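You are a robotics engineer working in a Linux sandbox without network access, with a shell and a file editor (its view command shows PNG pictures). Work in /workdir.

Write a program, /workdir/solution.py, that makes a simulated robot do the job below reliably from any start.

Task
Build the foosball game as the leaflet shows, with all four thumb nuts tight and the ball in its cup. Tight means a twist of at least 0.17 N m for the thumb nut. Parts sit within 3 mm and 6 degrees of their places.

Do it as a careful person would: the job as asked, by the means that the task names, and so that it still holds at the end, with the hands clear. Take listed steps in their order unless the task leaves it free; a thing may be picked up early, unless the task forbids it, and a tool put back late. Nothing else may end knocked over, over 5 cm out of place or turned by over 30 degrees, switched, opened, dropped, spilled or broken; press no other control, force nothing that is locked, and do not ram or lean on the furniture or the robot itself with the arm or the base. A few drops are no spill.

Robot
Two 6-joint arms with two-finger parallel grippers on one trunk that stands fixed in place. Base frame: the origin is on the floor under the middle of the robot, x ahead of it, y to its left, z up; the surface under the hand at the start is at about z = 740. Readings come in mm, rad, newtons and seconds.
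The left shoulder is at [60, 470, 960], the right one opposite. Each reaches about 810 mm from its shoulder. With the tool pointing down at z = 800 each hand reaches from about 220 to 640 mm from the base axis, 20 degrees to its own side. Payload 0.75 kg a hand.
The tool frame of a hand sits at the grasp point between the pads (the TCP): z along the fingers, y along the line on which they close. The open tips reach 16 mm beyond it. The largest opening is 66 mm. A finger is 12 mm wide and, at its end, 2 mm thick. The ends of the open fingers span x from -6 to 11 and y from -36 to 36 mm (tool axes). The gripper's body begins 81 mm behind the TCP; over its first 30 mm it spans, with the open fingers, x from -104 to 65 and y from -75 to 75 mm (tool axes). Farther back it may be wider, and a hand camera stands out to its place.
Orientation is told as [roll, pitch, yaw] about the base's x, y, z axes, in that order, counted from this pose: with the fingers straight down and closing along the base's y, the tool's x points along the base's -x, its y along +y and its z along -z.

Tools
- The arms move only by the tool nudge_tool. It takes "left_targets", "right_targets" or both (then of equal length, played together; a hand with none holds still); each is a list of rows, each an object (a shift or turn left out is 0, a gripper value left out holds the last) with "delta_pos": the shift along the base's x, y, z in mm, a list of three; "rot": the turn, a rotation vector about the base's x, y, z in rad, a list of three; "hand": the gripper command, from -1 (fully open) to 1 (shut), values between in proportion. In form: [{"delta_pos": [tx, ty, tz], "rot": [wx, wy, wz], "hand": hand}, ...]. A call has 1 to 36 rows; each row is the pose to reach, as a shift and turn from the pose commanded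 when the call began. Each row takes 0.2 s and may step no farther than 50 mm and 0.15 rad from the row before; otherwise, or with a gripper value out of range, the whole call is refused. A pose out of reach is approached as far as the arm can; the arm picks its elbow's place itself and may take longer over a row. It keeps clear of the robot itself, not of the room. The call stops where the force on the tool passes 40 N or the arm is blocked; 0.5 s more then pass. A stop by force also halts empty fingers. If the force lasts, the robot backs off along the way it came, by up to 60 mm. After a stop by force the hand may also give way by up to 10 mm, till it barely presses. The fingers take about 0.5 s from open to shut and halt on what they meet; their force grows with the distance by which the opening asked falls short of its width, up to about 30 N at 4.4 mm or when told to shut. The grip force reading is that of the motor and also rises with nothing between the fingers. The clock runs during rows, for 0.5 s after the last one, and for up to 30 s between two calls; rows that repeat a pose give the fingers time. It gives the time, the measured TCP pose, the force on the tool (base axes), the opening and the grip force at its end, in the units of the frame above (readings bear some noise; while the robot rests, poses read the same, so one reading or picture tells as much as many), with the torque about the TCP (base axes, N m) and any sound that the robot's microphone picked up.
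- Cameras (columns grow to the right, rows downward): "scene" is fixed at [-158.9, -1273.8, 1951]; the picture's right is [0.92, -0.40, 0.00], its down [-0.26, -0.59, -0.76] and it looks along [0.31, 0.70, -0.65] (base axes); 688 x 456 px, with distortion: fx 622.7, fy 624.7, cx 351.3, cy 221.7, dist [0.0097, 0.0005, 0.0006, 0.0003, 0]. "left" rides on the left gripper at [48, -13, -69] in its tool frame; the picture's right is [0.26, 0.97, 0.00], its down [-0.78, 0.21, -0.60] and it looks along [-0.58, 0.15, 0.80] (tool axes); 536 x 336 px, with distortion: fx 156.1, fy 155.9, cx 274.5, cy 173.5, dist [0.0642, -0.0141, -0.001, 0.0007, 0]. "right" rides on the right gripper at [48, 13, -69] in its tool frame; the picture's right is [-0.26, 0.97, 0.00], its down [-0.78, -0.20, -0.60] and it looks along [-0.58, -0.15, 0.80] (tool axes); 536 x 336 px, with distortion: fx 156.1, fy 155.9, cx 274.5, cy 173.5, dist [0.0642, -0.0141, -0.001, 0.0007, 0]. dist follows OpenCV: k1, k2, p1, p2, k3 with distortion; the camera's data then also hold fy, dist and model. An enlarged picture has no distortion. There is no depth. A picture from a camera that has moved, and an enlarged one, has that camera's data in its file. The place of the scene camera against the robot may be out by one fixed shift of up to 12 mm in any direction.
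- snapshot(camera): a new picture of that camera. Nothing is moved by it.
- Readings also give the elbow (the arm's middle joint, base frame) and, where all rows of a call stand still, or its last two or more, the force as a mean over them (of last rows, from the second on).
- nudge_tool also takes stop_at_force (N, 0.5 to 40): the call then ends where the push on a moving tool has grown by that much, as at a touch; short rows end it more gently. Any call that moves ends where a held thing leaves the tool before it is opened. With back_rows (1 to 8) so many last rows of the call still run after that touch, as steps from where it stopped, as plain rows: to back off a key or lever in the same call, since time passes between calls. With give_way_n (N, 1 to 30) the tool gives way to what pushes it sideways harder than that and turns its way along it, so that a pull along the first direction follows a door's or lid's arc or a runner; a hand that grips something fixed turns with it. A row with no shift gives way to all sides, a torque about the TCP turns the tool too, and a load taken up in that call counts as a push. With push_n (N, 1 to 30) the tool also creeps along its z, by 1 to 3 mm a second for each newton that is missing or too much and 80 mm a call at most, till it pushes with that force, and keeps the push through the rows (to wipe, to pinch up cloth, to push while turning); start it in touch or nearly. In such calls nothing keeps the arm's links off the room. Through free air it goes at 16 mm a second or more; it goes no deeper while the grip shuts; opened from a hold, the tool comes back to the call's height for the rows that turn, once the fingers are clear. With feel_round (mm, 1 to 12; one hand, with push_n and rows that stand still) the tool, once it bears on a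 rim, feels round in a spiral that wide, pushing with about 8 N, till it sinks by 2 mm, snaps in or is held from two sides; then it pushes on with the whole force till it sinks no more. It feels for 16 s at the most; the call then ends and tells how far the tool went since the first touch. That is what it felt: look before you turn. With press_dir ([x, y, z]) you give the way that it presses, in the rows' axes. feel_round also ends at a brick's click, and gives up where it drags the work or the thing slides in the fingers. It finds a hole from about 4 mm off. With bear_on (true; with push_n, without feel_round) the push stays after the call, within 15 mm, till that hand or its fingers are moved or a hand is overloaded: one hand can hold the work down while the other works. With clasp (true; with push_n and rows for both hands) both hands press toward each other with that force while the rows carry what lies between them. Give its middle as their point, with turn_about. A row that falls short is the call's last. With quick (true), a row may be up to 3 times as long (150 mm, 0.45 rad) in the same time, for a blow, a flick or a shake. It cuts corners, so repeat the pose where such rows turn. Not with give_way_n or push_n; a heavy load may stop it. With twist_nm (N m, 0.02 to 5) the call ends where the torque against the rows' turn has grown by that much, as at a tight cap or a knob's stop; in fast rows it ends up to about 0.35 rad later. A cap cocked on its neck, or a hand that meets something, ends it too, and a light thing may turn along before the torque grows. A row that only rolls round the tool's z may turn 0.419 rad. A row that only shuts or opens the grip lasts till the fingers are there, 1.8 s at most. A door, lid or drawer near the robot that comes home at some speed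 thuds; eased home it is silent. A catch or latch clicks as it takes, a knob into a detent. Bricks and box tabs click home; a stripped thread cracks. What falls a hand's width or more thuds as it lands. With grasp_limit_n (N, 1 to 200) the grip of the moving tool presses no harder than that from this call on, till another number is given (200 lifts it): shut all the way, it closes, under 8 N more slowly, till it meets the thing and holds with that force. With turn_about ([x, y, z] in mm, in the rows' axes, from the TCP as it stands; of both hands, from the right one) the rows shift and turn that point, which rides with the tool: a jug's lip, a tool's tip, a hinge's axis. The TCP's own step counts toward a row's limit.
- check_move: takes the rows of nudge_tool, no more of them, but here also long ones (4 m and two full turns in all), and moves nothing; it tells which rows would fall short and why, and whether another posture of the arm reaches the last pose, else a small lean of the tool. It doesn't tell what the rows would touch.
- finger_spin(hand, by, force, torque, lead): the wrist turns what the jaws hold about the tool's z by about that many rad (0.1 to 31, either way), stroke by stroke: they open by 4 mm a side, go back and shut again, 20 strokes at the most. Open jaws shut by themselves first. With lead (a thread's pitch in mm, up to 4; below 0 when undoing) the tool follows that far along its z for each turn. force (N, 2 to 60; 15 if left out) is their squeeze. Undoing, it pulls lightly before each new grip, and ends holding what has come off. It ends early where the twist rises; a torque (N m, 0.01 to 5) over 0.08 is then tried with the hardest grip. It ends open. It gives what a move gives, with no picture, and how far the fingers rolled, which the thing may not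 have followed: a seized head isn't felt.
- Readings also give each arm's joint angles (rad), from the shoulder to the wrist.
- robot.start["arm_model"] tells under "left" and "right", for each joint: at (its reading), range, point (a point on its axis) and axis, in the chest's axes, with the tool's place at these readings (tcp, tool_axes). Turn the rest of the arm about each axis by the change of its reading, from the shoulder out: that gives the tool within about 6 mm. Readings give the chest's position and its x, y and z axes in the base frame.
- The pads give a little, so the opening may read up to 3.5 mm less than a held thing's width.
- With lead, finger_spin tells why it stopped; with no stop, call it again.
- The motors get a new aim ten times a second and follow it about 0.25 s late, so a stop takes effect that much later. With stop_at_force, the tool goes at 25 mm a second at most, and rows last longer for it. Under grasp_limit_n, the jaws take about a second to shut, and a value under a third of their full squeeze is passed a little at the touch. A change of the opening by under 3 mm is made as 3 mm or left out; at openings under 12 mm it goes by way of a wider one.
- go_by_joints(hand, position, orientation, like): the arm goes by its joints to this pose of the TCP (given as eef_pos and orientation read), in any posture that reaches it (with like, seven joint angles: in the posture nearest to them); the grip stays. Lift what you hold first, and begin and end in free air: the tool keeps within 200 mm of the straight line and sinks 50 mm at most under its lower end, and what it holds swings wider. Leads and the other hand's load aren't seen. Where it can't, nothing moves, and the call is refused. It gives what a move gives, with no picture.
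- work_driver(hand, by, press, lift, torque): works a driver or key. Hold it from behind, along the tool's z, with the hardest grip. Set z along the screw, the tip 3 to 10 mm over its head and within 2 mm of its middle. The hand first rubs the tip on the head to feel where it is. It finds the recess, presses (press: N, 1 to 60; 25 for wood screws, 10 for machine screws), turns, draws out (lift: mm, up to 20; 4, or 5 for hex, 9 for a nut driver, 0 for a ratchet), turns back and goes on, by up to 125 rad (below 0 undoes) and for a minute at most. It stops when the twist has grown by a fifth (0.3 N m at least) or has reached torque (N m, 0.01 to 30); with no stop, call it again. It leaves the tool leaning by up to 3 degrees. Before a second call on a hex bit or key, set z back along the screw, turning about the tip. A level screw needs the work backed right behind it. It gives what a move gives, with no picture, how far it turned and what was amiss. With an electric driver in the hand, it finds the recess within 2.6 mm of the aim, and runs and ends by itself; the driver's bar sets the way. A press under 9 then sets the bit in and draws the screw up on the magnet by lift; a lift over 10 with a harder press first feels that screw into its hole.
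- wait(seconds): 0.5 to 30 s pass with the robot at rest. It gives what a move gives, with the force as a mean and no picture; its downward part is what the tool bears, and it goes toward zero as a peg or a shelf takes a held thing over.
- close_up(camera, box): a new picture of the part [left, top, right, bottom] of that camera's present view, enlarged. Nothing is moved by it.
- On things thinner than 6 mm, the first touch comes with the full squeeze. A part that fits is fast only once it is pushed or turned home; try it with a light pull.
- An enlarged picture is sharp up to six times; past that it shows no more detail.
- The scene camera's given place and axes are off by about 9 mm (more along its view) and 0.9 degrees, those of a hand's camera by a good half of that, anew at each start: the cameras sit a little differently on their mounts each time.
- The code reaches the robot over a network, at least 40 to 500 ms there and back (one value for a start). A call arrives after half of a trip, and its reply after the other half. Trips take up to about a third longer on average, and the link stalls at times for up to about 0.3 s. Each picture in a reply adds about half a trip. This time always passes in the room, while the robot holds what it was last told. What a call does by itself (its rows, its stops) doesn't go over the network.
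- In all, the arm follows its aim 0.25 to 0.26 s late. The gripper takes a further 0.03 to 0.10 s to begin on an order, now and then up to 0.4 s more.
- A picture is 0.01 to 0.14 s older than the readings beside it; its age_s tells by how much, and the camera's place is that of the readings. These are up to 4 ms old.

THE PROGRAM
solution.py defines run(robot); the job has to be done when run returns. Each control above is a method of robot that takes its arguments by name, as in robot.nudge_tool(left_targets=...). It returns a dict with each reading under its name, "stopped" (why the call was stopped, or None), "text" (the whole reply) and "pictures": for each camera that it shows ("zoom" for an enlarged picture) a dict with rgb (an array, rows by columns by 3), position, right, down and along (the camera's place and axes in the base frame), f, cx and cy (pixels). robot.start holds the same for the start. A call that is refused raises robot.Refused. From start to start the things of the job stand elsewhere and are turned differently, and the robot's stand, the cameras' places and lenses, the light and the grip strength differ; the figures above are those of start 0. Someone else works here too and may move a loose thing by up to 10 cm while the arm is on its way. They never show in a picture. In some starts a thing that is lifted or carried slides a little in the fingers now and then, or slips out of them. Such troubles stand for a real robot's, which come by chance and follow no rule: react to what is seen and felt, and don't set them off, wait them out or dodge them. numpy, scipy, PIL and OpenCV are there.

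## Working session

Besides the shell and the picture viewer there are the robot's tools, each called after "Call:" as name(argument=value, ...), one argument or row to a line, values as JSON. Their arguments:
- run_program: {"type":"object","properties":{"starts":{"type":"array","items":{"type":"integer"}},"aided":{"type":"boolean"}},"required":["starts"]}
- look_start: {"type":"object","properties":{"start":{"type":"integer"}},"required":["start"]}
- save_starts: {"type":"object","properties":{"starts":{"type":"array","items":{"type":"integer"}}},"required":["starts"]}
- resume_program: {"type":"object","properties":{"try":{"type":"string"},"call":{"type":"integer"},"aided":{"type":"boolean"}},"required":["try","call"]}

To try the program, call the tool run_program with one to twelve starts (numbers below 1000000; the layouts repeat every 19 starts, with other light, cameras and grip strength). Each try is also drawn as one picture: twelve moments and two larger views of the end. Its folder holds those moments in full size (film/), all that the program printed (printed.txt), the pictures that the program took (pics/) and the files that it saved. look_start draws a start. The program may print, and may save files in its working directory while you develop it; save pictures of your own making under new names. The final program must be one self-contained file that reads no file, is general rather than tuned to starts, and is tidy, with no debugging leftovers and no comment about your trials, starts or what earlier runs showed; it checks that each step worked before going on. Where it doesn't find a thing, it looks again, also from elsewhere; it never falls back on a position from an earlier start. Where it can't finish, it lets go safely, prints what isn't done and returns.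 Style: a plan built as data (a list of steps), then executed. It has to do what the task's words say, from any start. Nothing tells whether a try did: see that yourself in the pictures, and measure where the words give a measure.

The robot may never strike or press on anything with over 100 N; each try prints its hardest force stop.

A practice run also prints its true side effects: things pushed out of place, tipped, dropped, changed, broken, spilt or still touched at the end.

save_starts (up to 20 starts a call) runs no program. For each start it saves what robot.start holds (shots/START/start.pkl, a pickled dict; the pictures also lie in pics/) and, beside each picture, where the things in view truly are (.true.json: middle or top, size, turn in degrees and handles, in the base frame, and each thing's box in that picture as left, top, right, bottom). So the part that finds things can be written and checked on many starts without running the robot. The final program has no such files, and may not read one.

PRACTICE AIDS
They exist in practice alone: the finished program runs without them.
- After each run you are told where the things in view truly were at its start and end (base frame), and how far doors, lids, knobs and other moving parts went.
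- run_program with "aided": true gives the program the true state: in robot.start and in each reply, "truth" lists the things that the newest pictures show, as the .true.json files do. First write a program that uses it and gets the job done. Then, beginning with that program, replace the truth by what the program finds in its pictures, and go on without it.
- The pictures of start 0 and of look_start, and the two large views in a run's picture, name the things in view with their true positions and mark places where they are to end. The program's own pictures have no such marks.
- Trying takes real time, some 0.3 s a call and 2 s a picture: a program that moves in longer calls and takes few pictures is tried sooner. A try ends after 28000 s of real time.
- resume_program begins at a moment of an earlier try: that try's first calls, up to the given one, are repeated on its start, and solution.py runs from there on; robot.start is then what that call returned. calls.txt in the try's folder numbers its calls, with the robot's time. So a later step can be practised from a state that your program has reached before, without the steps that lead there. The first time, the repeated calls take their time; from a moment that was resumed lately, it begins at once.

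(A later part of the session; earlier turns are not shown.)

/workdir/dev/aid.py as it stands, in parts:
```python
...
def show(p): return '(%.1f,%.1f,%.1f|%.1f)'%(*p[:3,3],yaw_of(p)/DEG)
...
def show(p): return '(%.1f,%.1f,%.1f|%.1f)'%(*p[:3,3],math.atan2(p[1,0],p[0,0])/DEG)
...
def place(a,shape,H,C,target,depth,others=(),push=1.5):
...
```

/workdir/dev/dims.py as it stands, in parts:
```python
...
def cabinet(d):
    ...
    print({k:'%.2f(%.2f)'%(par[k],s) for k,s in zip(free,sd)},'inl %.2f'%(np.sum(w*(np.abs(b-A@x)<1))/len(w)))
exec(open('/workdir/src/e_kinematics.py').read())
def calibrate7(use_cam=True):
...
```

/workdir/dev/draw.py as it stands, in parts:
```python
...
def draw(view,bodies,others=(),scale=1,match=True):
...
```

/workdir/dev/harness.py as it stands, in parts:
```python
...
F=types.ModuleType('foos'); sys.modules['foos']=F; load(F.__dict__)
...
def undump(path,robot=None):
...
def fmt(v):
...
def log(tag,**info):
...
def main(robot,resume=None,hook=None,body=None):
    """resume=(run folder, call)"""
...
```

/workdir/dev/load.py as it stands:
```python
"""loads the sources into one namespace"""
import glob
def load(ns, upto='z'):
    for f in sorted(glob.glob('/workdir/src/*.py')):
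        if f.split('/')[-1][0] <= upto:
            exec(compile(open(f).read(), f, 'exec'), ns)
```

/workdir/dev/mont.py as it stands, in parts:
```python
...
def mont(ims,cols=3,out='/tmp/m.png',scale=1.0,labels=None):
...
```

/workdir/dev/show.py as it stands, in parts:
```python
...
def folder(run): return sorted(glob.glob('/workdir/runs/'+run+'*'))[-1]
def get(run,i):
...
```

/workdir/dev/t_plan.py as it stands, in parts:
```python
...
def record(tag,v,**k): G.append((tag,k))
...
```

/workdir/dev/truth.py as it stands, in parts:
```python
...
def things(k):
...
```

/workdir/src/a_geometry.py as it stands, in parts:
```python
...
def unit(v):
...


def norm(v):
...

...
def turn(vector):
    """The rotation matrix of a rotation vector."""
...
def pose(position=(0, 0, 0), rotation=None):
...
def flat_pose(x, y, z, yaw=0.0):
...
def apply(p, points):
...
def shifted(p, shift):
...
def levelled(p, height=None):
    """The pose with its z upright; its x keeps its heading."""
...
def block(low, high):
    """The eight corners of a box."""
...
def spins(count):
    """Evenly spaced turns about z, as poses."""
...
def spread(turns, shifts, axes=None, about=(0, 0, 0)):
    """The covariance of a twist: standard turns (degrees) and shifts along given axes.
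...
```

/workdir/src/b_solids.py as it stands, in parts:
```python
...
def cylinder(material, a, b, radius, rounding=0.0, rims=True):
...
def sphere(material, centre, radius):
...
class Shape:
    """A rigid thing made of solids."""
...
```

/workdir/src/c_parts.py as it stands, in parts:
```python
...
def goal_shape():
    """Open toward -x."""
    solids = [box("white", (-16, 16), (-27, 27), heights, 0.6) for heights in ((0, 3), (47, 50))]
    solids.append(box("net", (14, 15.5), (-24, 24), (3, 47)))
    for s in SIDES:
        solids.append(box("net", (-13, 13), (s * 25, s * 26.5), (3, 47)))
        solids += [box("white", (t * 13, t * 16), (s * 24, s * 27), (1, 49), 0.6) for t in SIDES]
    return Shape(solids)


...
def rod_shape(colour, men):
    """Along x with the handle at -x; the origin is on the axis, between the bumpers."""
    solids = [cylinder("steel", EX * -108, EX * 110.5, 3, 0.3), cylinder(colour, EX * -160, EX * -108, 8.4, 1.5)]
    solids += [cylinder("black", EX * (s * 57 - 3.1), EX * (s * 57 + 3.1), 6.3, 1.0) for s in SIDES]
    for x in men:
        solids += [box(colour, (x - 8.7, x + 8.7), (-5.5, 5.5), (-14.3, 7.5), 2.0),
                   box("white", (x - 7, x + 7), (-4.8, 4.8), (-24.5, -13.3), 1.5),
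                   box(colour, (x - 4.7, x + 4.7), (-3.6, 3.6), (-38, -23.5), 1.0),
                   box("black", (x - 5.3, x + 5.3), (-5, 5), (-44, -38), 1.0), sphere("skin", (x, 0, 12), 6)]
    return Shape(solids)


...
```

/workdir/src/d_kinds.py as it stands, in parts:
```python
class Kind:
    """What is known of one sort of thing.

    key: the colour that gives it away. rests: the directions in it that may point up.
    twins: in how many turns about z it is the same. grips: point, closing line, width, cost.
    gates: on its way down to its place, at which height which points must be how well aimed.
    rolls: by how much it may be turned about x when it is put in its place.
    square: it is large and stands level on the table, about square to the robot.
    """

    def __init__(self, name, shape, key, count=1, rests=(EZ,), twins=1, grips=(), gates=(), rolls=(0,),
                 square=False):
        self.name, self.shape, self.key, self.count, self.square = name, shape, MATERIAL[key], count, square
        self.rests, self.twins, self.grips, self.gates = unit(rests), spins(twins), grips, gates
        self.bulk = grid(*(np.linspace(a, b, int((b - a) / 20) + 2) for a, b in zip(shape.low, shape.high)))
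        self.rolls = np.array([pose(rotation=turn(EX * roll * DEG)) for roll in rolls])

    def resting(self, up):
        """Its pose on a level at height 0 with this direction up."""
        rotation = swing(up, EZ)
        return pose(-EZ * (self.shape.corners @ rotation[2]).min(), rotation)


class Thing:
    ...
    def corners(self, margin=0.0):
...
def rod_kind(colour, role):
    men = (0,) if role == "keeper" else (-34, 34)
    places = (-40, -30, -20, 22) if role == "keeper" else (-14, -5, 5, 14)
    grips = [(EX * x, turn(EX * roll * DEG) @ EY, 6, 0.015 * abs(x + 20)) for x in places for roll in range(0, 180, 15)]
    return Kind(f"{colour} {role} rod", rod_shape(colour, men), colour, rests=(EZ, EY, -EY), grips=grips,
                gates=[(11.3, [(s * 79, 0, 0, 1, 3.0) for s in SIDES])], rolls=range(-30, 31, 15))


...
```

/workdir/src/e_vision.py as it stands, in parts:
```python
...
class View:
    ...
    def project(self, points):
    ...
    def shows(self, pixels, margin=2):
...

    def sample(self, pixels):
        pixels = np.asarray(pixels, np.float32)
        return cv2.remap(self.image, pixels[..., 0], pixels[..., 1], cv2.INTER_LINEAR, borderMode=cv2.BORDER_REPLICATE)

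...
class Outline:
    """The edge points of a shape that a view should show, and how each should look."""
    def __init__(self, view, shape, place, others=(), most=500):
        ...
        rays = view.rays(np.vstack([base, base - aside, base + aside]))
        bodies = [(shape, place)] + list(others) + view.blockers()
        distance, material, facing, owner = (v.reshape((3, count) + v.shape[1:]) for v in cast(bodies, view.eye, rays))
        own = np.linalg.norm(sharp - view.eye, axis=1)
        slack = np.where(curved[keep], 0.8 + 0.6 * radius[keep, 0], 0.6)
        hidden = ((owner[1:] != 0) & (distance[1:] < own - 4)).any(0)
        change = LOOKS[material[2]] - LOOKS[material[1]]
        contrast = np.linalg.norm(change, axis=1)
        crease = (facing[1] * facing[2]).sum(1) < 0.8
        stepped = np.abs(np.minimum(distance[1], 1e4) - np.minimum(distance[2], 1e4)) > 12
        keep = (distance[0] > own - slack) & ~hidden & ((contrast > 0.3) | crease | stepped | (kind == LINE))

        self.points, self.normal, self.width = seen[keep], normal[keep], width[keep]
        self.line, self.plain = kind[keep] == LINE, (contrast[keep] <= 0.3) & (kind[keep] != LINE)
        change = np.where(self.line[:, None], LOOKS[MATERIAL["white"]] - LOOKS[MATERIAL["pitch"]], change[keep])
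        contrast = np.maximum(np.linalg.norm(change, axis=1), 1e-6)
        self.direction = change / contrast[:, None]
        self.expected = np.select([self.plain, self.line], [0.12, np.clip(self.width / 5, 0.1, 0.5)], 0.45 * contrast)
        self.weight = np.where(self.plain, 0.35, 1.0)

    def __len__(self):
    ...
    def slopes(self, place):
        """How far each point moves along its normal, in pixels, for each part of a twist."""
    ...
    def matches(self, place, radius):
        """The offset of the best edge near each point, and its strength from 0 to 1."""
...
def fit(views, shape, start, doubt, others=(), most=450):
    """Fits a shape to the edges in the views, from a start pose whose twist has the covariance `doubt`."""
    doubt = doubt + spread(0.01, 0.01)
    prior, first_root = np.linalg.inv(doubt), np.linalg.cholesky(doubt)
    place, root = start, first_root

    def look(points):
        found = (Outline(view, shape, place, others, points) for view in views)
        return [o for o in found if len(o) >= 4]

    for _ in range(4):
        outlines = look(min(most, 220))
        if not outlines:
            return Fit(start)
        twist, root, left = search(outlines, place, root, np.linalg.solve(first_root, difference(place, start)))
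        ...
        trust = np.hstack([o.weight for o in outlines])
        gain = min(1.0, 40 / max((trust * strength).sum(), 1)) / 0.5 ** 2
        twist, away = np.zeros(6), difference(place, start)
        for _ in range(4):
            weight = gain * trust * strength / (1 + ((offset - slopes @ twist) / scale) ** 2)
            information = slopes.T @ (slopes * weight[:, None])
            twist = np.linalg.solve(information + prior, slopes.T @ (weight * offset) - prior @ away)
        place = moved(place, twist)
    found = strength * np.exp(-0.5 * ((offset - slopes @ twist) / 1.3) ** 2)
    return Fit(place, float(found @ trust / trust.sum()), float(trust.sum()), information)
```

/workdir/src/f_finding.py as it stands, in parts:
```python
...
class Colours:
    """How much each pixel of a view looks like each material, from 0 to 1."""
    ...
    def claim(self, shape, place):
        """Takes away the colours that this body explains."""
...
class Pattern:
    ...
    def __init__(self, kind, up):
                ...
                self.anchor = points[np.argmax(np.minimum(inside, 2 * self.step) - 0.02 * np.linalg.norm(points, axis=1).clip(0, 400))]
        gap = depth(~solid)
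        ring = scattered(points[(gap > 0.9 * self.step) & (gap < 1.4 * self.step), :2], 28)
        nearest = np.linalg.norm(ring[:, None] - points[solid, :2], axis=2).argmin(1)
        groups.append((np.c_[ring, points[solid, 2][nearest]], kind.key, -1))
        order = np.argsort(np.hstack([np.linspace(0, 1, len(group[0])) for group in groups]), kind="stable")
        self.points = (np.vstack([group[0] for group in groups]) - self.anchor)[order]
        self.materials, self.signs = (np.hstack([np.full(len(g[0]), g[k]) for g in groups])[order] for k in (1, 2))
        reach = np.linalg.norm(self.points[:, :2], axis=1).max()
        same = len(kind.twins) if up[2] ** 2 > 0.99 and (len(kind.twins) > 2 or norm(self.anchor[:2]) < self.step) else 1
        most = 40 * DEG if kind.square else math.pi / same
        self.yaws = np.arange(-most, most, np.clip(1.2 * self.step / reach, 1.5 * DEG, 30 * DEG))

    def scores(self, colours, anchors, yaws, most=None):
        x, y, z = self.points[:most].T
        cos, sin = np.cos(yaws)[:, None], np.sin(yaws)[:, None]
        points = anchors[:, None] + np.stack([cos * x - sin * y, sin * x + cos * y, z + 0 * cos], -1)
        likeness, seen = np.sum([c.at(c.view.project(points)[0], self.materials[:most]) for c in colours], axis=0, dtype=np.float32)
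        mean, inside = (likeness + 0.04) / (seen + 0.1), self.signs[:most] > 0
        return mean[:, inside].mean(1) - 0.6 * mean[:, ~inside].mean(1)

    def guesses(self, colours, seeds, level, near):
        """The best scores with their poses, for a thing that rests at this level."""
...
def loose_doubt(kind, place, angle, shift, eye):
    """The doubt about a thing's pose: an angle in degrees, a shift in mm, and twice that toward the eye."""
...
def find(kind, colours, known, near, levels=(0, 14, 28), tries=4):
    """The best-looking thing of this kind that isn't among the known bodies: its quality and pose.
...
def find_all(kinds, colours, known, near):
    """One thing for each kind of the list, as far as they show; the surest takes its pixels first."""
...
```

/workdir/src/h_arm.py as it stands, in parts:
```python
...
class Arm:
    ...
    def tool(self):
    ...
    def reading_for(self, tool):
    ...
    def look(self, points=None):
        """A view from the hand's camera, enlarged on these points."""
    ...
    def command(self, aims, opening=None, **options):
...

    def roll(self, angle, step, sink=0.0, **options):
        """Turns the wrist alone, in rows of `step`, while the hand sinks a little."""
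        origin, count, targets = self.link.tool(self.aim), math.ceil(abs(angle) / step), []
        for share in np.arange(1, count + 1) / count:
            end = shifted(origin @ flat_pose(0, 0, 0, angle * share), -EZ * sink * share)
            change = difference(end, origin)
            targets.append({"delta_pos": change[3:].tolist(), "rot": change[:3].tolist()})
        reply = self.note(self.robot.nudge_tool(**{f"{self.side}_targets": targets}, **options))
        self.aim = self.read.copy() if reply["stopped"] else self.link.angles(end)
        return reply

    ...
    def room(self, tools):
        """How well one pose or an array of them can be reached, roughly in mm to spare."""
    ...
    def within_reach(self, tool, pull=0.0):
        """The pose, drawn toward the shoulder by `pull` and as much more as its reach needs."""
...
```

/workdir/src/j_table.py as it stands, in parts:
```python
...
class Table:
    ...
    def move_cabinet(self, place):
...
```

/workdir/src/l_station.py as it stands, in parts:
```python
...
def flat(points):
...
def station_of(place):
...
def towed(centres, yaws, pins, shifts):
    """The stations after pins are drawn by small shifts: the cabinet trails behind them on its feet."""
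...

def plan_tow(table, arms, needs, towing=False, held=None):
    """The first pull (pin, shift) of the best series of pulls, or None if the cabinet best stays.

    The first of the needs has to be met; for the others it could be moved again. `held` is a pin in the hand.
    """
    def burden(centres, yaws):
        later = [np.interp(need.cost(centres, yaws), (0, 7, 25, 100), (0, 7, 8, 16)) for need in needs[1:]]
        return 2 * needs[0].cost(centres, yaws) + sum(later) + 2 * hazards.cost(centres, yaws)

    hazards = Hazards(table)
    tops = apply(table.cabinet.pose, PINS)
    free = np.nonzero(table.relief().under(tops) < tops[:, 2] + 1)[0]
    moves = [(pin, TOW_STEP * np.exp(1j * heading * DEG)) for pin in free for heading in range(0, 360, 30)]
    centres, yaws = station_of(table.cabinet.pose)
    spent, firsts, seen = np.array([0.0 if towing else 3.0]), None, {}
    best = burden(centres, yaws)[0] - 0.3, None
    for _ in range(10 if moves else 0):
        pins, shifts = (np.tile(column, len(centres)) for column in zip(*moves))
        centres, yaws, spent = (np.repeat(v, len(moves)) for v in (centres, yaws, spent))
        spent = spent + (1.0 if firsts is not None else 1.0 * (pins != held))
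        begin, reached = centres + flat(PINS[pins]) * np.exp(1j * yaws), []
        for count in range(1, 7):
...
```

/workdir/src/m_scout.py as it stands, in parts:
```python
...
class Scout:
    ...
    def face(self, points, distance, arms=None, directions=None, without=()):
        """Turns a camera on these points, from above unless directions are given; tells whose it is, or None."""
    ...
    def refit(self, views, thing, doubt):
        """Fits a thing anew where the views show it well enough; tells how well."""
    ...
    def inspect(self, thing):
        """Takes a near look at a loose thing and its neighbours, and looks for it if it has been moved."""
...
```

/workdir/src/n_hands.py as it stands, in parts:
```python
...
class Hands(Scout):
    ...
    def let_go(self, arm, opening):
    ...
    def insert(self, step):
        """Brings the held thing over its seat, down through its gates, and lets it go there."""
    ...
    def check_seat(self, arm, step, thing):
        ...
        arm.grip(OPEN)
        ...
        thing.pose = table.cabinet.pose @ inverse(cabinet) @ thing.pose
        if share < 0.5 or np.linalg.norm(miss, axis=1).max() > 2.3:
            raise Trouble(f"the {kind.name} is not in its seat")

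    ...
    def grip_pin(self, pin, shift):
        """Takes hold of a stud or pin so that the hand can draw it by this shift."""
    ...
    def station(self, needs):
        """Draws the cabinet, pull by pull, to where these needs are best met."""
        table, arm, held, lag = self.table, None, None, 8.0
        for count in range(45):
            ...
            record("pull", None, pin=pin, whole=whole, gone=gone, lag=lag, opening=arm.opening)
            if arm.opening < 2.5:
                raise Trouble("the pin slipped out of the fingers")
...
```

View /tmp/m.png

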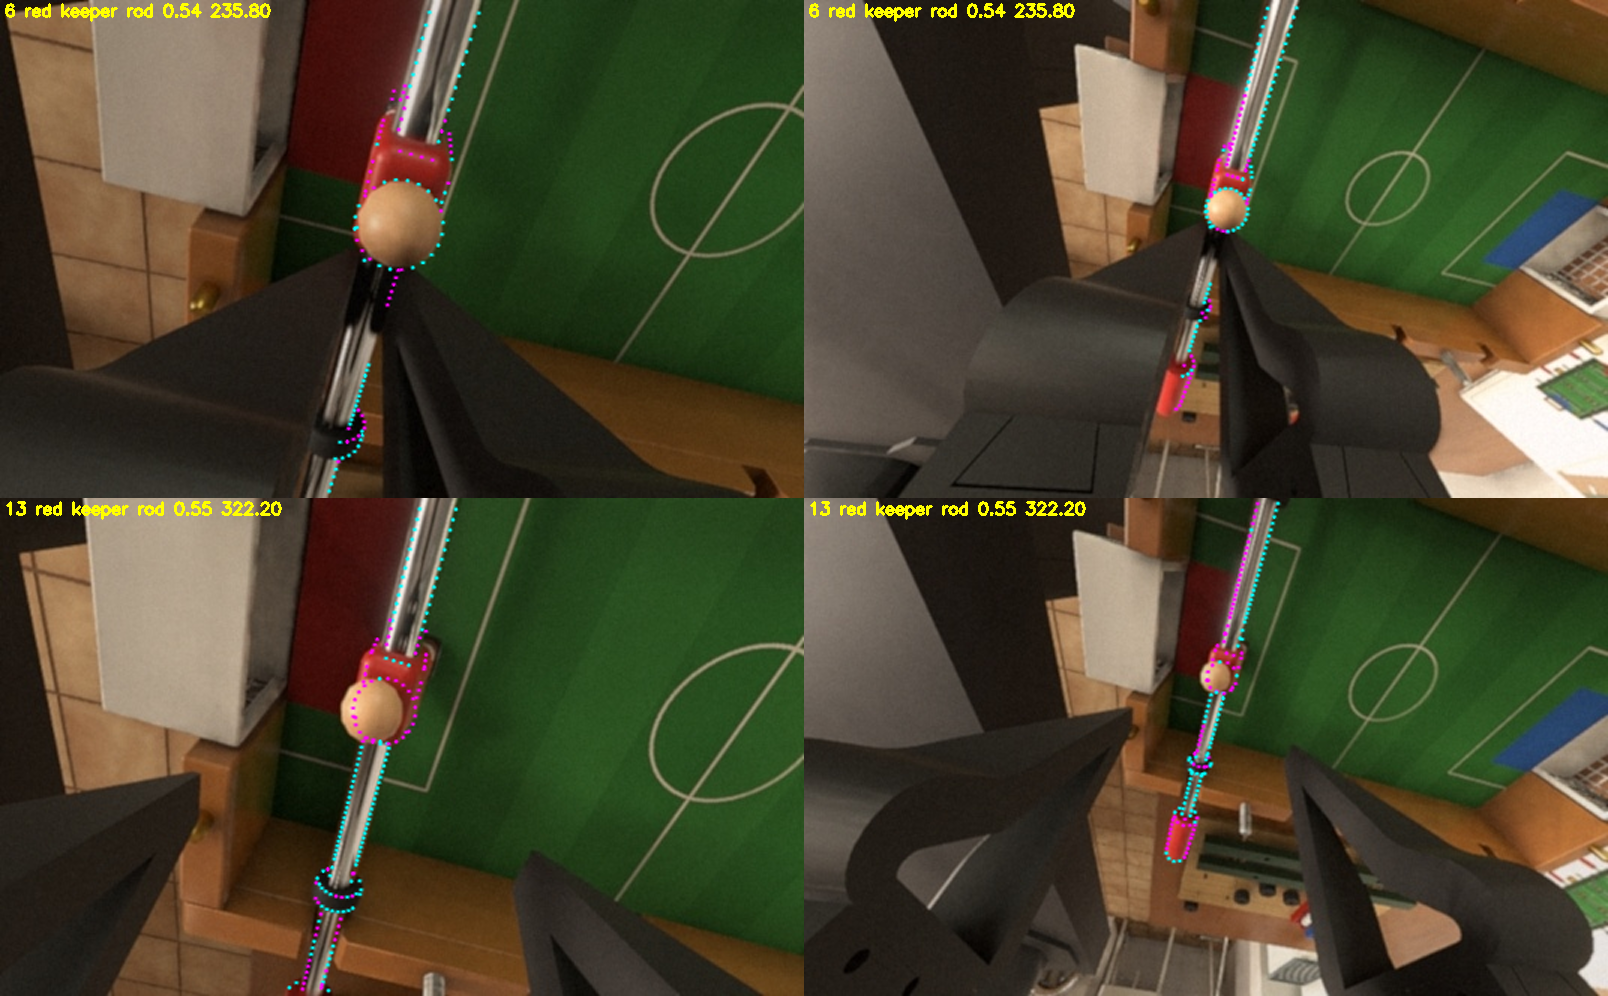

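```bash
cd /workdir && python3 -c "
import sys; sys.path.insert(0,'dev')
from truth import things
for t in things(3):
    if 'rod' in t['name'] or 'bar' in t['name']: print(t['name'],t['size'],t['foot_top_z'],t.get('tilt'))"
cat > solution.py <<'E'
import sys; sys.path.insert(0,'/workdir/dev')
import harness as H
from harness import F,np
def body(b):
    for name in ('blue keeper rod','red forward rod'):
        t=[t for t in b.table.loose if t.kind.name==name][0]; b.inspect(t)
        pts=F.apply(t.pose,F.block((-65,-8,-44),(65,8,18)))
        for d in ((0,1,-0.55),(0,-1,-0.6),(0.8,0.5,-0.7),(-0.8,0.5,-0.7),(0,0.05,-1)):
            a=b.face(pts,150,directions=[F.levelled(t.pose)[:3,:3]@d])
            if a:
                vs=[a.look(F.apply(t.pose,F.block((-45,-8,-44),(45,8,18)))),a.look(t.corners())]
                b.refit(vs,t,F.loose_doubt(t.kind,t.pose,3,3,vs[0].eye))
def run(robot): H.main(robot,resume=('027_start3',224),body=body)
E
```

```text
red keeper rod [17.0, 270.0, 62.0] [755.0, 819.0] 9
blue forward rod [17.0, 270.0, 62.0] [756.0, 818.0] 0
red forward rod [17.0, 270.0, 62.0] [756.0, 818.0] 0
blue keeper rod [17.0, 270.0, 62.0] [755.0, 819.0] 9
red score bar [16.0, 108.0, 25.0] [748.0, 773.0] 0
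blue score bar [16.0, 108.0, 25.0] [748.0, 773.0] 0
```

Call:
resume_program(
  try="027_start3",
  call=224,
)

```text
start 3: the program ran to its end; ended at 422 s after 24 calls; force stops 0; side effects: none; picture: runs/029_start3/film.png
truly, at the start (base frame, mm): foosball cabinet middle [470.0, -64.0, 791.0], turned 7.0 degrees; red keeper rod middle [404.0, 370.0, 787.0], turned -72.0 degrees; blue forward rod middle [464.0, 334.0, 787.0], turned 108.0 degrees; red forward rod middle [436.0, 270.0, 787.0], turned -72.0 degrees; blue keeper rod middle [496.0, 234.0, 787.0], turned 108.0 degrees; side rail middle [450.0, -243.0, 762.0], turned 0.0 degrees; goal middle [302.0, -342.0, 773.0], turned -11.0 degrees; red score bar middle [492.0, -373.0, 760.0], turned 0.0 degrees; side rail middle [450.0, -287.0, 762.0], turned 0.0 degrees; goal middle [423.0, -465.0, 768.0], turned 71.0 degrees; blue score bar middle [547.0, -424.0, 760.0], turned 174.0 degrees; yellow ball middle [585.0, -370.0, 758.0], turned -90.0 degrees; thumb nut middle [316.0, -454.0, 748.0], turned 141.0 degrees; thumb nut middle [452.0, -345.0, 756.0], turned 71.0 degrees; thumb nut middle [384.0, -370.0, 756.0], turned 3.0 degrees; thumb nut middle [411.0, -331.0, 756.0], turned 180.0 degrees
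truly, at the end (base frame, mm): foosball cabinet middle [388.0, -42.0, 791.0], turned -2.0 degrees; red keeper rod middle [404.0, 370.0, 787.0], turned -72.0 degrees; blue forward rod middle [464.0, 334.0, 787.0], turned 108.0 degrees; red forward rod middle [436.0, 270.0, 787.0], turned -72.0 degrees; blue keeper rod middle [496.0, 234.0, 787.0], turned 108.0 degrees; side rail middle [450.0, -243.0, 762.0], turned 0.0 degrees; goal middle [236.0, -22.0, 789.0], turned 178.0 degrees; red score bar middle [492.0, -373.0, 760.0], turned 0.0 degrees; side rail middle [450.0, -287.0, 762.0], turned 0.0 degrees; goal middle [540.0, -35.0, 789.0], turned -2.0 degrees; blue score bar middle [547.0, -424.0, 760.0], turned 174.0 degrees; yellow ball middle [585.0, -370.0, 758.0], turned -90.0 degrees; thumb nut middle [316.0, -454.0, 748.0], turned 141.0 degrees; thumb nut middle [452.0, -345.0, 756.0], turned 71.0 degrees; thumb nut middle [384.0, -370.0, 756.0], turned 3.0 degrees; thumb nut middle [411.0, -331.0, 756.0], turned 180.0 degrees
calls 248 t 421 cpu 4
```

```bash
cd /workdir && cut -c1-150 runs/029_start3/log.txt
```

```text
c227 t389 #0 red forward rod share=0.72 count=290.55 at=(463.4,280.4,797.8|18 t2)
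c227 t389 #1 blue keeper rod share=0.82 count=241.55 at=(479.5,231.9,797.3|-161 t10)
c227 t389 #2 inspect kept=0.77 quality=0.78 at=(479.5,231.9,796.9|-161 t2)
c230 t394 #3 blue keeper rod share=0.57 count=496.50 at=(479.6,233.7,798.7|-162 t6)
c233 t398 #4 blue keeper rod share=0.53 count=595.20 at=(481.1,234.8,799.8|-161 t9)
c236 t401 #5 blue keeper rod share=0.66 count=488.20 at=(480.1,231.6,798.6|-162 t10)
c238 t404 #6 blue keeper rod share=0.81 count=228.45 at=(479.4,231.7,797.6|-162 t7)
c238 t404 #7 blue forward rod share=0.74 count=290.90 at=(446.9,329.6,797.6|-161 t1)
c238 t404 #8 red forward rod share=0.82 count=222.50 at=(463.6,280.3,796.8|18 t2)
c238 t404 #9 inspect kept=0.75 quality=0.75 at=(463.6,280.4,796.6|18 t1)
c241 t409 #10 red forward rod share=0.53 count=623.15 at=(463.2,281.9,798.1|19 t2)
c245 t418 #11 red forward rod share=0.51 count=741.00 at=(462.3,283.1,795.8|18 t0)
c248 t422 #12 red forward rod share=0.66 count=580.25 at=(461.4,281.3,798.2|18 t1)
```

```bash
cd /workdir && python3 dev/show.py 029_start3 3n,4n,5n,11n 1.5
```

```text
(no output)
```

View /tmp/m.png

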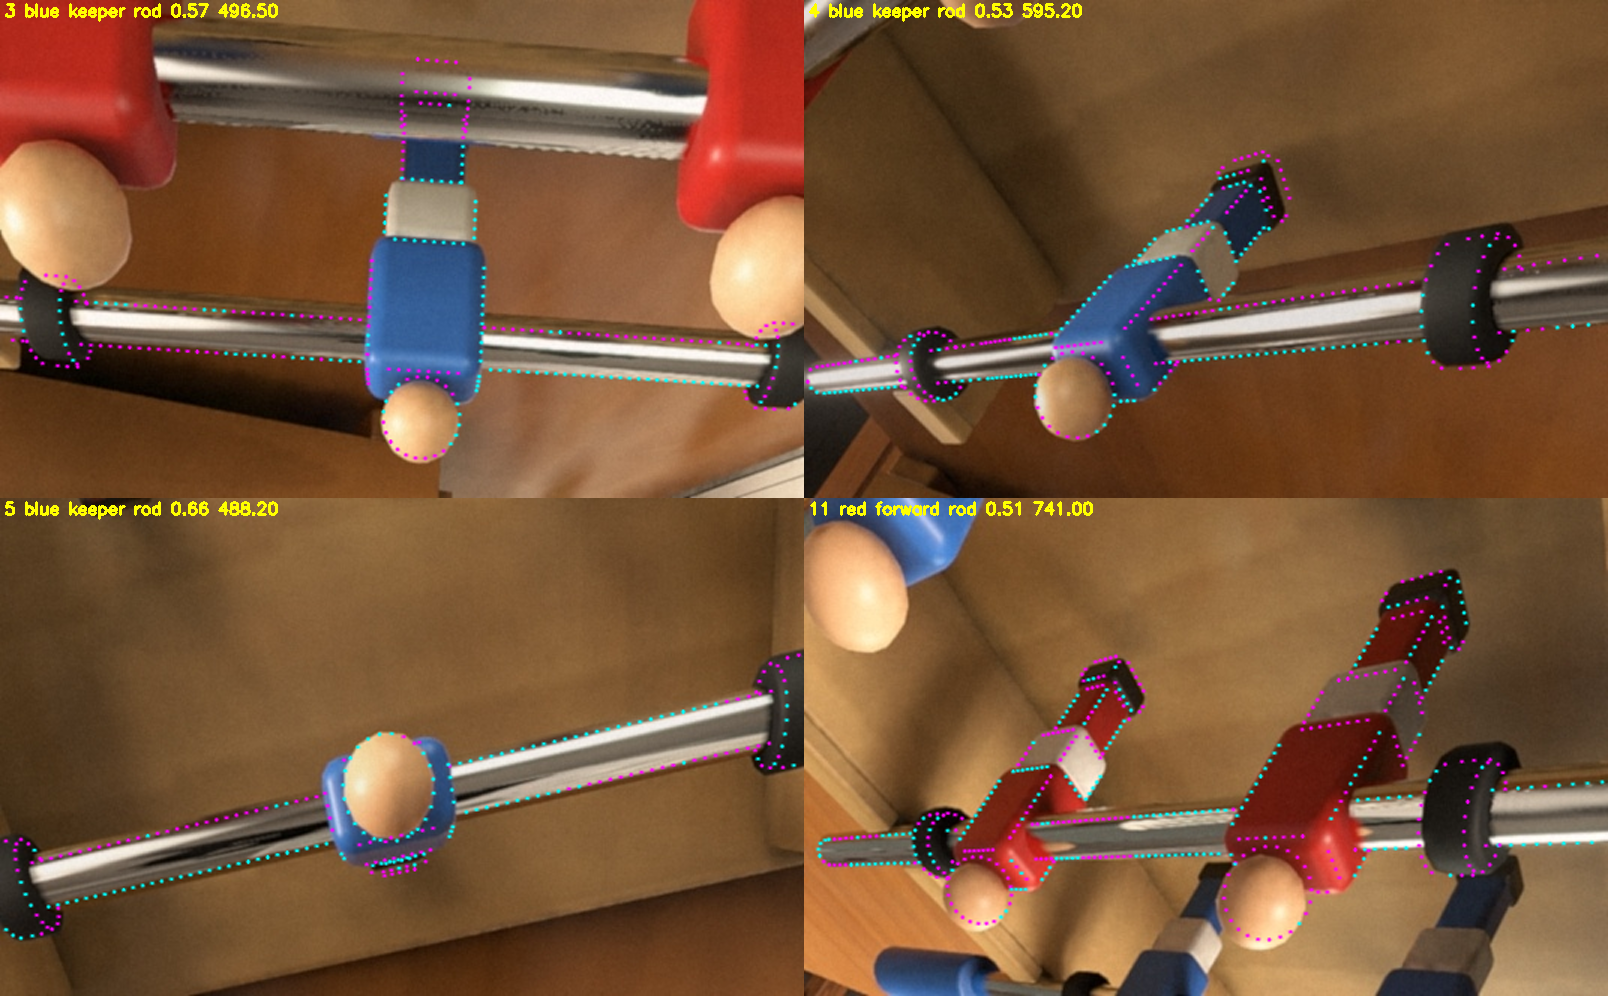

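```bash
cd /workdir && cat > dev/tune.py <<'E'
"""tunes the dimensions of a shape on recorded views"""
exec(open('/workdir/dev/show.py').read().split("if __name__")[0])
def residuals(make,P,groups,step=0.15):
    """linearised: returns normal equations over the parameters, poses marginalised"""
    keys=list(P); A=np.zeros((len(keys),)*2); b=np.zeros(len(keys)); tot=[]
    cache={}
    def shape(tag,k=None):
        if (tag,k) not in cache: cache[tag,k]=make(tag,dict(P,**({k:P[k]+step} if k else {})))
        return cache[tag,k]
    for g in groups:
        S=shape(g['tag']); f=fit(g['views'],S,g['pose'],spread((4,1,1),1.5,g['pose']),g.get('others',())); g['pose']=f.pose; tot.append(f.share)
        rows=[];rs=[];ws=[]
        for v in g['views']:
            o=Outline(v,S,f.pose,g.get('others',()),700)
            if len(o)<5: continue
            off,st=o.matches(f.pose,5); px=v.project(apply(f.pose,o.points))[0]; cols=[]
            for k in keys:
                o2=Outline(v,shape(g['tag'],k),f.pose,(),6000); p2=v.project(apply(f.pose,o2.points))[0]
                d=np.linalg.norm(o.points[:,None]-o2.points,axis=2)+5*(1-np.abs(o.normal@o2.normal.T)); j=d.argmin(1)
                cols.append(np.where(d.min(1)<1.7,((p2[j]-px)*o.normal).sum(1)/step,0))
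            C=np.array(cols).T; scale=v.f/np.linalg.norm(apply(f.pose,o.points)-v.eye,axis=1); C=np.where(np.abs(C)<0.25*scale[:,None],0,np.clip(C,-2*scale[:,None],2*scale[:,None]))
            rows.append(np.c_[C,o.slopes(f.pose)]); rs.append(off); ws.append(st*o.weight/(1+(off/2)**2))
        J=np.vstack(rows); r=np.hstack(rs); w=np.hstack(ws); N=J.T@(J*w[:,None]); v=J.T@(w*r); n=len(keys)
        K=N[:n,n:]@np.linalg.inv(N[n:,n:]+np.eye(6)*1e-3); A+=N[:n,:n]-K@N[n:,:n]; b+=v[:n]-K@v[n:]
    d=np.linalg.solve(A+np.eye(len(keys))*40,b)
    return {k:P[k]+float(np.clip(x,-.6,.6)) for k,x in zip(keys,d)},np.mean(tot),np.array(tot)
E
cat > /tmp/tr.py <<'E'
exec(open('/workdir/dev/tune.py').read())
def make(tag,p):
    colour=tag.split()[0]; men=(0,) if 'keeper' in tag else (-p['men'],p['men'])
    s=[cylinder("steel",EX*-108,EX*p['tip'],p['r'],0.3),cylinder(colour,EX*-p['h1'],EX*-p['h0'],p['hr'],1.5)]
    s+=[cylinder("black",EX*t*p['b0'],EX*t*p['b1'],p['br'],1.0) for t in SIDES]
    for x in men:
        s+=[box(colour,(x-p['tx'],x+p['tx']),(-p['ty'],p['ty']),(p['t0'],p['t1']),2.0),box("white",(x-p['sx'],x+p['sx']),(-p['sy'],p['sy']),(p['s0'],p['t0']+1),1.5),
            box(colour,(x-p['lx'],x+p['lx']),(-p['ly'],p['ly']),(p['f1']-0.5,p['s0']+1),1.0),box("black",(x-p['fx'],x+p['fx']),(-p['fy'],p['fy']),(p['f0'],p['f1']),1.0),sphere("skin",(x,0,p['hz']),p['hd'])]
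    return Shape(s)
P=dict(men=34,tip=110.5,r=3.5,h1=160,h0=108,hr=8.4,b0=53.9,b1=60.1,br=6.3,tx=8.7,ty=5.5,t0=-14.3,t1=7.5,sx=7,sy=4.8,s0=-24.5,lx=4.7,ly=3.6,fx=5.3,fy=5,f0=-44,f1=-38,hz=12,hd=6)
G=[]
for run,ids in(('029_start3',(0,1,4,5,6,7,8,10,11,12)),('028_start3',(2,4,5,6,8,10,13))):
    for i in ids:
        r=get(run,i); G.append(dict(tag=r['tag'],views=r['views'],pose=r['bodies'][0][1]))
for it in range(5):
    P,m,t=residuals(make,P,G); print('%.3f'%m,t,flush=True)
print({k:round(v,2) for k,v in P.items()}); print([round(g['pose'][2,3],1) for g in G])
mont([draw(v,[(make(g['tag'],P),g['pose'])]) for g in (G[2],G[8],G[13],G[16]) for v in g['views'][:1]],cols=2,scale=1.3)
E
OMP_NUM_THREADS=1 timeout 560 python3 /tmp/tr.py
```

```text
0.619 [0.62 0.74 0.51 0.59 0.78 0.62 0.79 0.46 0.45 0.56 0.73 0.62 0.55 0.63 0.56 0.66 0.63]
0.651 [0.66 0.77 0.53 0.62 0.78 0.68 0.82 0.48 0.51 0.59 0.77 0.68 0.64 0.62 0.58 0.66 0.66]
0.668 [0.67 0.79 0.55 0.64 0.78 0.7  0.84 0.5  0.55 0.61 0.81 0.73 0.69 0.58 0.58 0.65 0.69]
0.678 [0.68 0.8  0.57 0.66 0.78 0.71 0.84 0.51 0.58 0.65 0.82 0.76 0.69 0.59 0.55 0.63 0.7 ]
0.688 [0.69 0.8  0.58 0.67 0.77 0.72 0.83 0.52 0.59 0.66 0.82 0.77 0.71 0.65 0.52 0.68 0.7 ]
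{'men': 34.26, 'tip': 111.52, 'r': 3.07, 'h1': 159.74, 'h0': 107.63, 'hr': 8.14, 'b0': 54.5, 'b1': 60.95, 'br': 6.42, 'tx': 8.79, 'ty': 5.79, 't0': -14.46, 't1': 7.46, 'sx': 6.97, 'sy': 5.08, 's0': -25.34, 'lx': 4.52, 'ly': 3.62, 'fx': 4.88, 'fy': 4.19, 'f0': -43.12, 'f1': -38.36, 'hz': 13.68, 'hd': 6.09}
[np.float64(795.2), np.float64(795.2), np.float64(797.5), np.float64(796.0), np.float64(795.0), np.float64(794.6), np.float64(794.5), np.float64(797.5), np.float64(796.1), np.float64(795.9), np.float64(792.3), np.float64(794.7), np.float64(820.9), np.float64(845.0), np.float64(833.6), np.float64(818.6), np.float64(815.6)]
```

```bash
cd /workdir && python3 - <<'E'
def sub(f,a,b):
    s=open('/workdir/src/'+f).read(); assert s.count(a)==1,(f,a,s.count(a)); open('/workdir/src/'+f,'w').write(s.replace(a,b))
sub('e_vision.py','''        self.weight = np.where(self.plain, 0.35, 1.0)
''','''        mirroring = (kind == SIDE) & (material[1:] == MATERIAL["steel"]).any(0)
        self.weight = np.select([mirroring[keep], self.plain], [0.12, 0.3], 1.0)
''')
E
sed -i "s/p\['r'\]/3.5/; s/tip=110.5,r=3.5/tip=111/; s/f0=-44,f1=-38,hz=12,hd=6/f0=-42.3,f1=-37.5,hz=13.5,hd=6.1/; s/b0=53.9,b1=60.1/b0=54.5,b1=61/; s/ty=5.5/ty=5.8/; s/range(5):/range(6):/" /tmp/tr.py; OMP_NUM_THREADS=1 timeout 570 python3 /tmp/tr.py | tail -3 | sed 's/np.float64//g'
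```

```text
0.655 [0.61 0.74 0.64 0.68 0.73 0.65 0.8  0.57 0.64 0.64 0.78 0.67 0.58 0.59 0.56 0.65 0.61]
{'men': 34.44, 'tip': 112.17, 'h1': 160.46, 'h0': 108.16, 'hr': 8.34, 'b0': 54.94, 'b1': 61.42, 'br': 6.66, 'tx': 8.85, 'ty': 5.89, 't0': -13.62, 't1': 8.23, 'sx': 7.03, 'sy': 5.13, 's0': -24.61, 'lx': 4.5, 'ly': 3.66, 'fx': 4.95, 'fy': 4.29, 'f0': -42.33, 'f1': -37.59, 'hz': 14.57, 'hd': 6.12}
[(792.9), (792.9), (796.3), (794.9), (792.2), (792.1), (792.3), (796.3), (795.0), (794.6), (790.7), (795.1), (820.1), (843.9), (831.4), (817.0), (814.0)]
```

View /tmp/m.png

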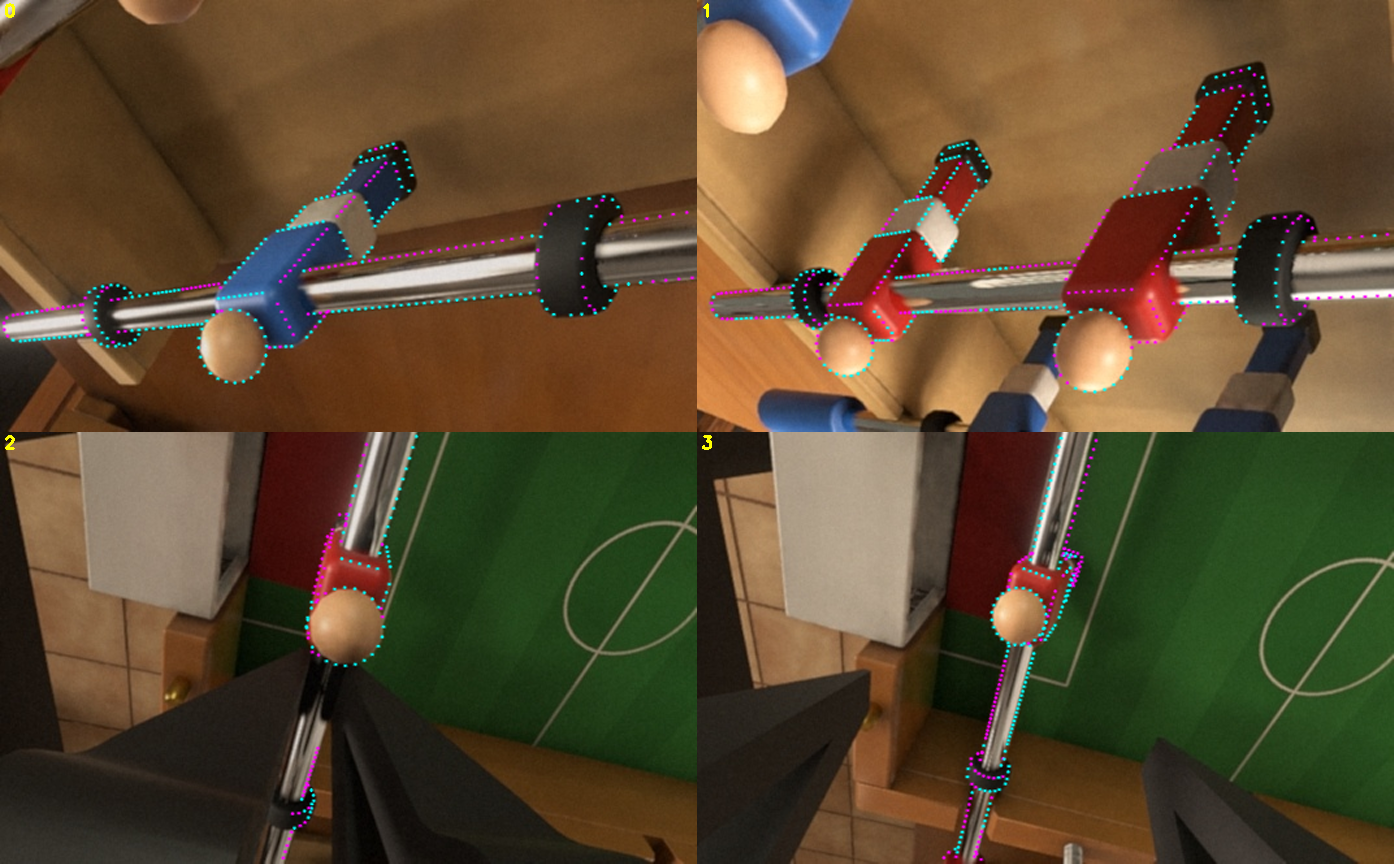

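```bash
cd /workdir && cat > dev/ed.py <<'E'
def sub(f,a,b):
    import glob
    p=glob.glob('/workdir/src/'+f+'*.py')[0]; s=open(p).read(); assert s.count(a)==1,(f,a[:60],s.count(a)); open(p,'w').write(s.replace(a,b))
def between(f,a,b,new):
    import glob
    p=glob.glob('/workdir/src/'+f+'*.py')[0]; s=open(p).read(); assert s.count(a)==1,(f,a,s.count(a)); i=s.index(a); j=s.index(b,i+1) if b else len(s); open(p,'w').write(s[:i]+new+s[j:])
E
python3 - <<'E'
import sys; sys.path.insert(0,'dev')
from ed import *
between('c','    solids = [cylinder("steel", EX * -108','    return Shape(solids)','''    solids = [cylinder("steel", EX * -107, EX * 111, 3.25, 0.3), cylinder(colour, EX * -159, EX * -107, 8.3, 1.5)]
    solids += [cylinder("black", EX * (s * 54.2), EX * (s * 60.6), 6.55, 1.0) for s in SIDES]
    for x in men:
        solids += [box(colour, (x - 8.75, x + 8.75), (-5.8, 5.8), (-13.5, 8.1), 2.0),
                   box("white", (x - 7, x + 7), (-5.05, 5.05), (-24.3, -12.5), 1.5),
                   box(colour, (x - 4.45, x + 4.45), (-3.6, 3.6), (-37.5, -23.5), 1.0),
                   box("black", (x - 4.9, x + 4.9), (-4.25, 4.25), (-41.8, -37.1), 1.0), sphere("skin", (x, 0, 14.3), 6)]
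''')
sub('d','turn(EX * roll * DEG) @ EY, 6, 0.015','turn(EX * roll * DEG) @ EY, 7, 0.015')
sub('e','''        crease = (facing[1] * facing[2]).sum(1) < 0.8
''','''        crease = ((facing[1] * facing[2]).sum(1) < 0.8) & (width < 4)
''')
sub('e','''        self.points, self.normal, self.width = seen[keep], normal[keep], width[keep]
''','''        self.points, self.normal, self.width = seen[keep], normal[keep], width[keep]
        self.leeway = np.hypot(1.2, 0.25 * view.f / depth[keep])
''')
sub('e','''    found = strength * np.exp(-0.5 * ((offset - slopes @ twist) / 1.3) ** 2)
''','''    found = strength * np.exp(-0.5 * ((offset - slopes @ twist) / np.hstack([o.leeway for o in outlines])) ** 2)
''')
sub('e','''    def sample(self, pixels):''','''    def may_show(self, points, reach):
        """Whether anything within some reach of these points is in the picture."""
        pixels, depth = self.project(points)
        return self.shows(pixels, -1.5 * reach * self.f / np.maximum(depth, 1.0)[..., None])

    def sample(self, pixels):''')
sub('e','''    place, root = start, first_root
''','''    place, root = start, first_root
    views = [view for view in views if view.may_show(start[:3, 3], shape.reach)]
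''')
between('f','        x, y, z = self.points[:most].T','        mean, inside','''        x, y, z = self.points[:most].T
        cos, sin = np.cos(yaws)[:, None], np.sin(yaws)[:, None]
        points = anchors[:, None] + np.stack([cos * x - sin * y, sin * x + cos * y, z + 0 * cos], -1)
        likeness, seen = totals = np.zeros((2,) + points.shape[:2], np.float32)
        for c in colours:
            near = c.view.may_show(anchors, 0.4 * self.reach)
            totals[:, near] += c.at(c.view.project(points[near])[0], self.materials[:most])
''')
sub('f','''        reach = np.linalg.norm(self.points[:, :2], axis=1).max()
''','''        self.reach = np.linalg.norm(self.points[:, :2], axis=1).max()
''')
sub('f','1.2 * self.step / reach,','1.2 * self.step / self.reach,')
sub('h','''    def roll(self, angle''','''    def haul(self, tool):
        """Drags something to a pose in a few stages, each of which makes up for what the joints gave before."""
        start = self.tool
        for share in (0.5, 1, 1, 1):
            missing = self.reading_for(between(start, tool, share)) - self.read
            self.command([self.aim + missing * k / 3 for k in (1, 2, 3)])
            if norm(self.tool[:3, 3] - tool[:3, 3]) < 3:
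                break

    def roll(self, angle''')
between('n','        table, arm, held, lag = ','            if arm.opening < 2.5:','''        table, arm, held = self.table, None, None
        for count in range(45):
            pull = plan_tow(table, self.arms, needs, count, held)
            if pull is None:
                break
            pin, whole = pull
            shift = np.array([whole.real, whole.imag, 0]) * min(1, 30 / abs(whole))
            if pin != held or arm.room(shifted(arm.tool, shift)) < 0:
                if arm:
                    self.let_go(arm, 17)
                arm, held = self.grip_pin(pin, whole), pin
                level = arm.tool
            before = arm.tool[:3, 3]
            arm.haul(arm.within_reach(pose(np.r_[before[:2], level[2, 3]] + shift, level[:3, :3])))
            gone = arm.tool[:3, 3] - before
            centre, yaw = towed(*station_of(table.cabinet.pose), flat(PINS[pin]), flat(gone))
            table.move_cabinet(flat_pose(centre[0].real, centre[0].imag, TABLE, yaw[0]))
            record("pull", None, pin=pin, whole=whole, gone=gone, opening=arm.opening, to=table.cabinet.pose)
''')
sub('l','def plan_tow(table, arms, needs, towing=False, held=None):','def plan_tow(table, arms, needs, pulls=0, held=None):')
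sub('l','''for the others it could be moved again. `held` is a pin in the hand.
''','''for the others it could be moved again.
    The more `pulls` have been made, the more another has to gain. `held` is a pin in the hand.
''')
sub('l','np.array([0.0 if towing else 3.0])','np.array([0.1 * pulls if pulls else 3.0])')
sub('n','''        if share < 0.5 or np.linalg.norm(miss, axis=1).max() > 2.3:''','''        if share < 0.45 or (np.abs(miss) > kind.play).any():''')
sub('d','''    rolls: by how much it may be turned about x when it is put in its place.
''','''    rolls: by how much it may be turned about x when it is put in its place.
    play: how far off along x, y and z it may seem when it is in its place.
''')
sub('d','''                 square=False):
''','''                 play=2.3, square=False):
''')
sub('d','''        self.rests, self.twins, self.grips, self.gates = unit(rests), spins(twins), grips, gates
''','''        self.rests, self.twins, self.grips, self.gates, self.play = unit(rests), spins(twins), grips, gates, play
''')
sub('d','rolls=range(-30, 31, 15))','rolls=range(-30, 31, 15), play=(2.3, 4, 4))')
E
cat > dev/t_survey.py <<'E'
"""t_survey.py RUN: repeats the finding on the recorded tiles"""
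exec(open('/workdir/dev/show.py').read().split("if __name__")[0])
from truth import things
def tiles(run):
    L=open(folder(run)+'/log.txt').read().split('\n'); return [get(run,int(l.split('#')[1].split()[0]))['views'][0] for l in L if ' tile' in l]
def first_ck(run): return undump(sorted(glob.glob(folder(run)+'/ck*.pkl'),key=lambda p:int(p.split('ck')[-1][:-4]))[0])
if __name__=='__main__':
    run=sys.argv[1]; b=first_ck(run); T=b.table; views=tiles(run)[:int(sys.argv[2])]; G=[]; F.record=lambda tag,v,*a,**k:G.append(k); t0=time.process_time()
    fx=[t.body for t in T.fixtures if t.kind is LEAFLET]; cs=[Colours(v,fx) for v in views]
    for c in cs: c.claim(*T.cabinet.body)
    found=find_all([s.kind for s in PLAN],cs,[T.cabinet.body]+fx,(T.cabinet.middle,700))
    print(len(found),' '.join('%s %.2f'%(g['kind'].name,g['quality']) for g in G),time.process_time()-t0)
    known=[T.cabinet.body]+fx+[t.body for t in found]; ims=[]
    for kind in (NUT,GOAL,BALL):
        q,P=find(kind,cs,known,(T.cabinet.middle,700)); print(kind.name,q,P is not None and fmt(P))
        if kind is NUT:
            for v in views:
                u=v.project(P[:3,3])[0]
                if v.shows(u,5): ims.append(np.pad(draw(v,[(kind.shape,P)],scale=4),((120,120),(120,120),(0,0)))[int(u[1]*4):int(u[1]*4)+240,int(u[0]*4):int(u[0]*4)+240])
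    mont(ims,cols=6)
E
OMP_NUM_THREADS=1 python3 dev/t_survey.py 027_start1 8
```

```text
14 rail 0.77 rail 0.77 thumb nut 0.75 thumb nut 0.78 goal 0.73 thumb nut 0.72 goal 0.71 ball 0.66 blue keeper rod 0.63 blue score bar 0.57 red keeper rod 0.56 red forward rod 0.56 blue forward rod 0.54 red score bar 0.54 54.98663905
thumb nut 0.4449674110200321 (533.1,-569.4,778.9|-5 t90)
goal 0.09449565502652817 (353.4,411.4,799.2|51 t82)
ball 0.0 False
```

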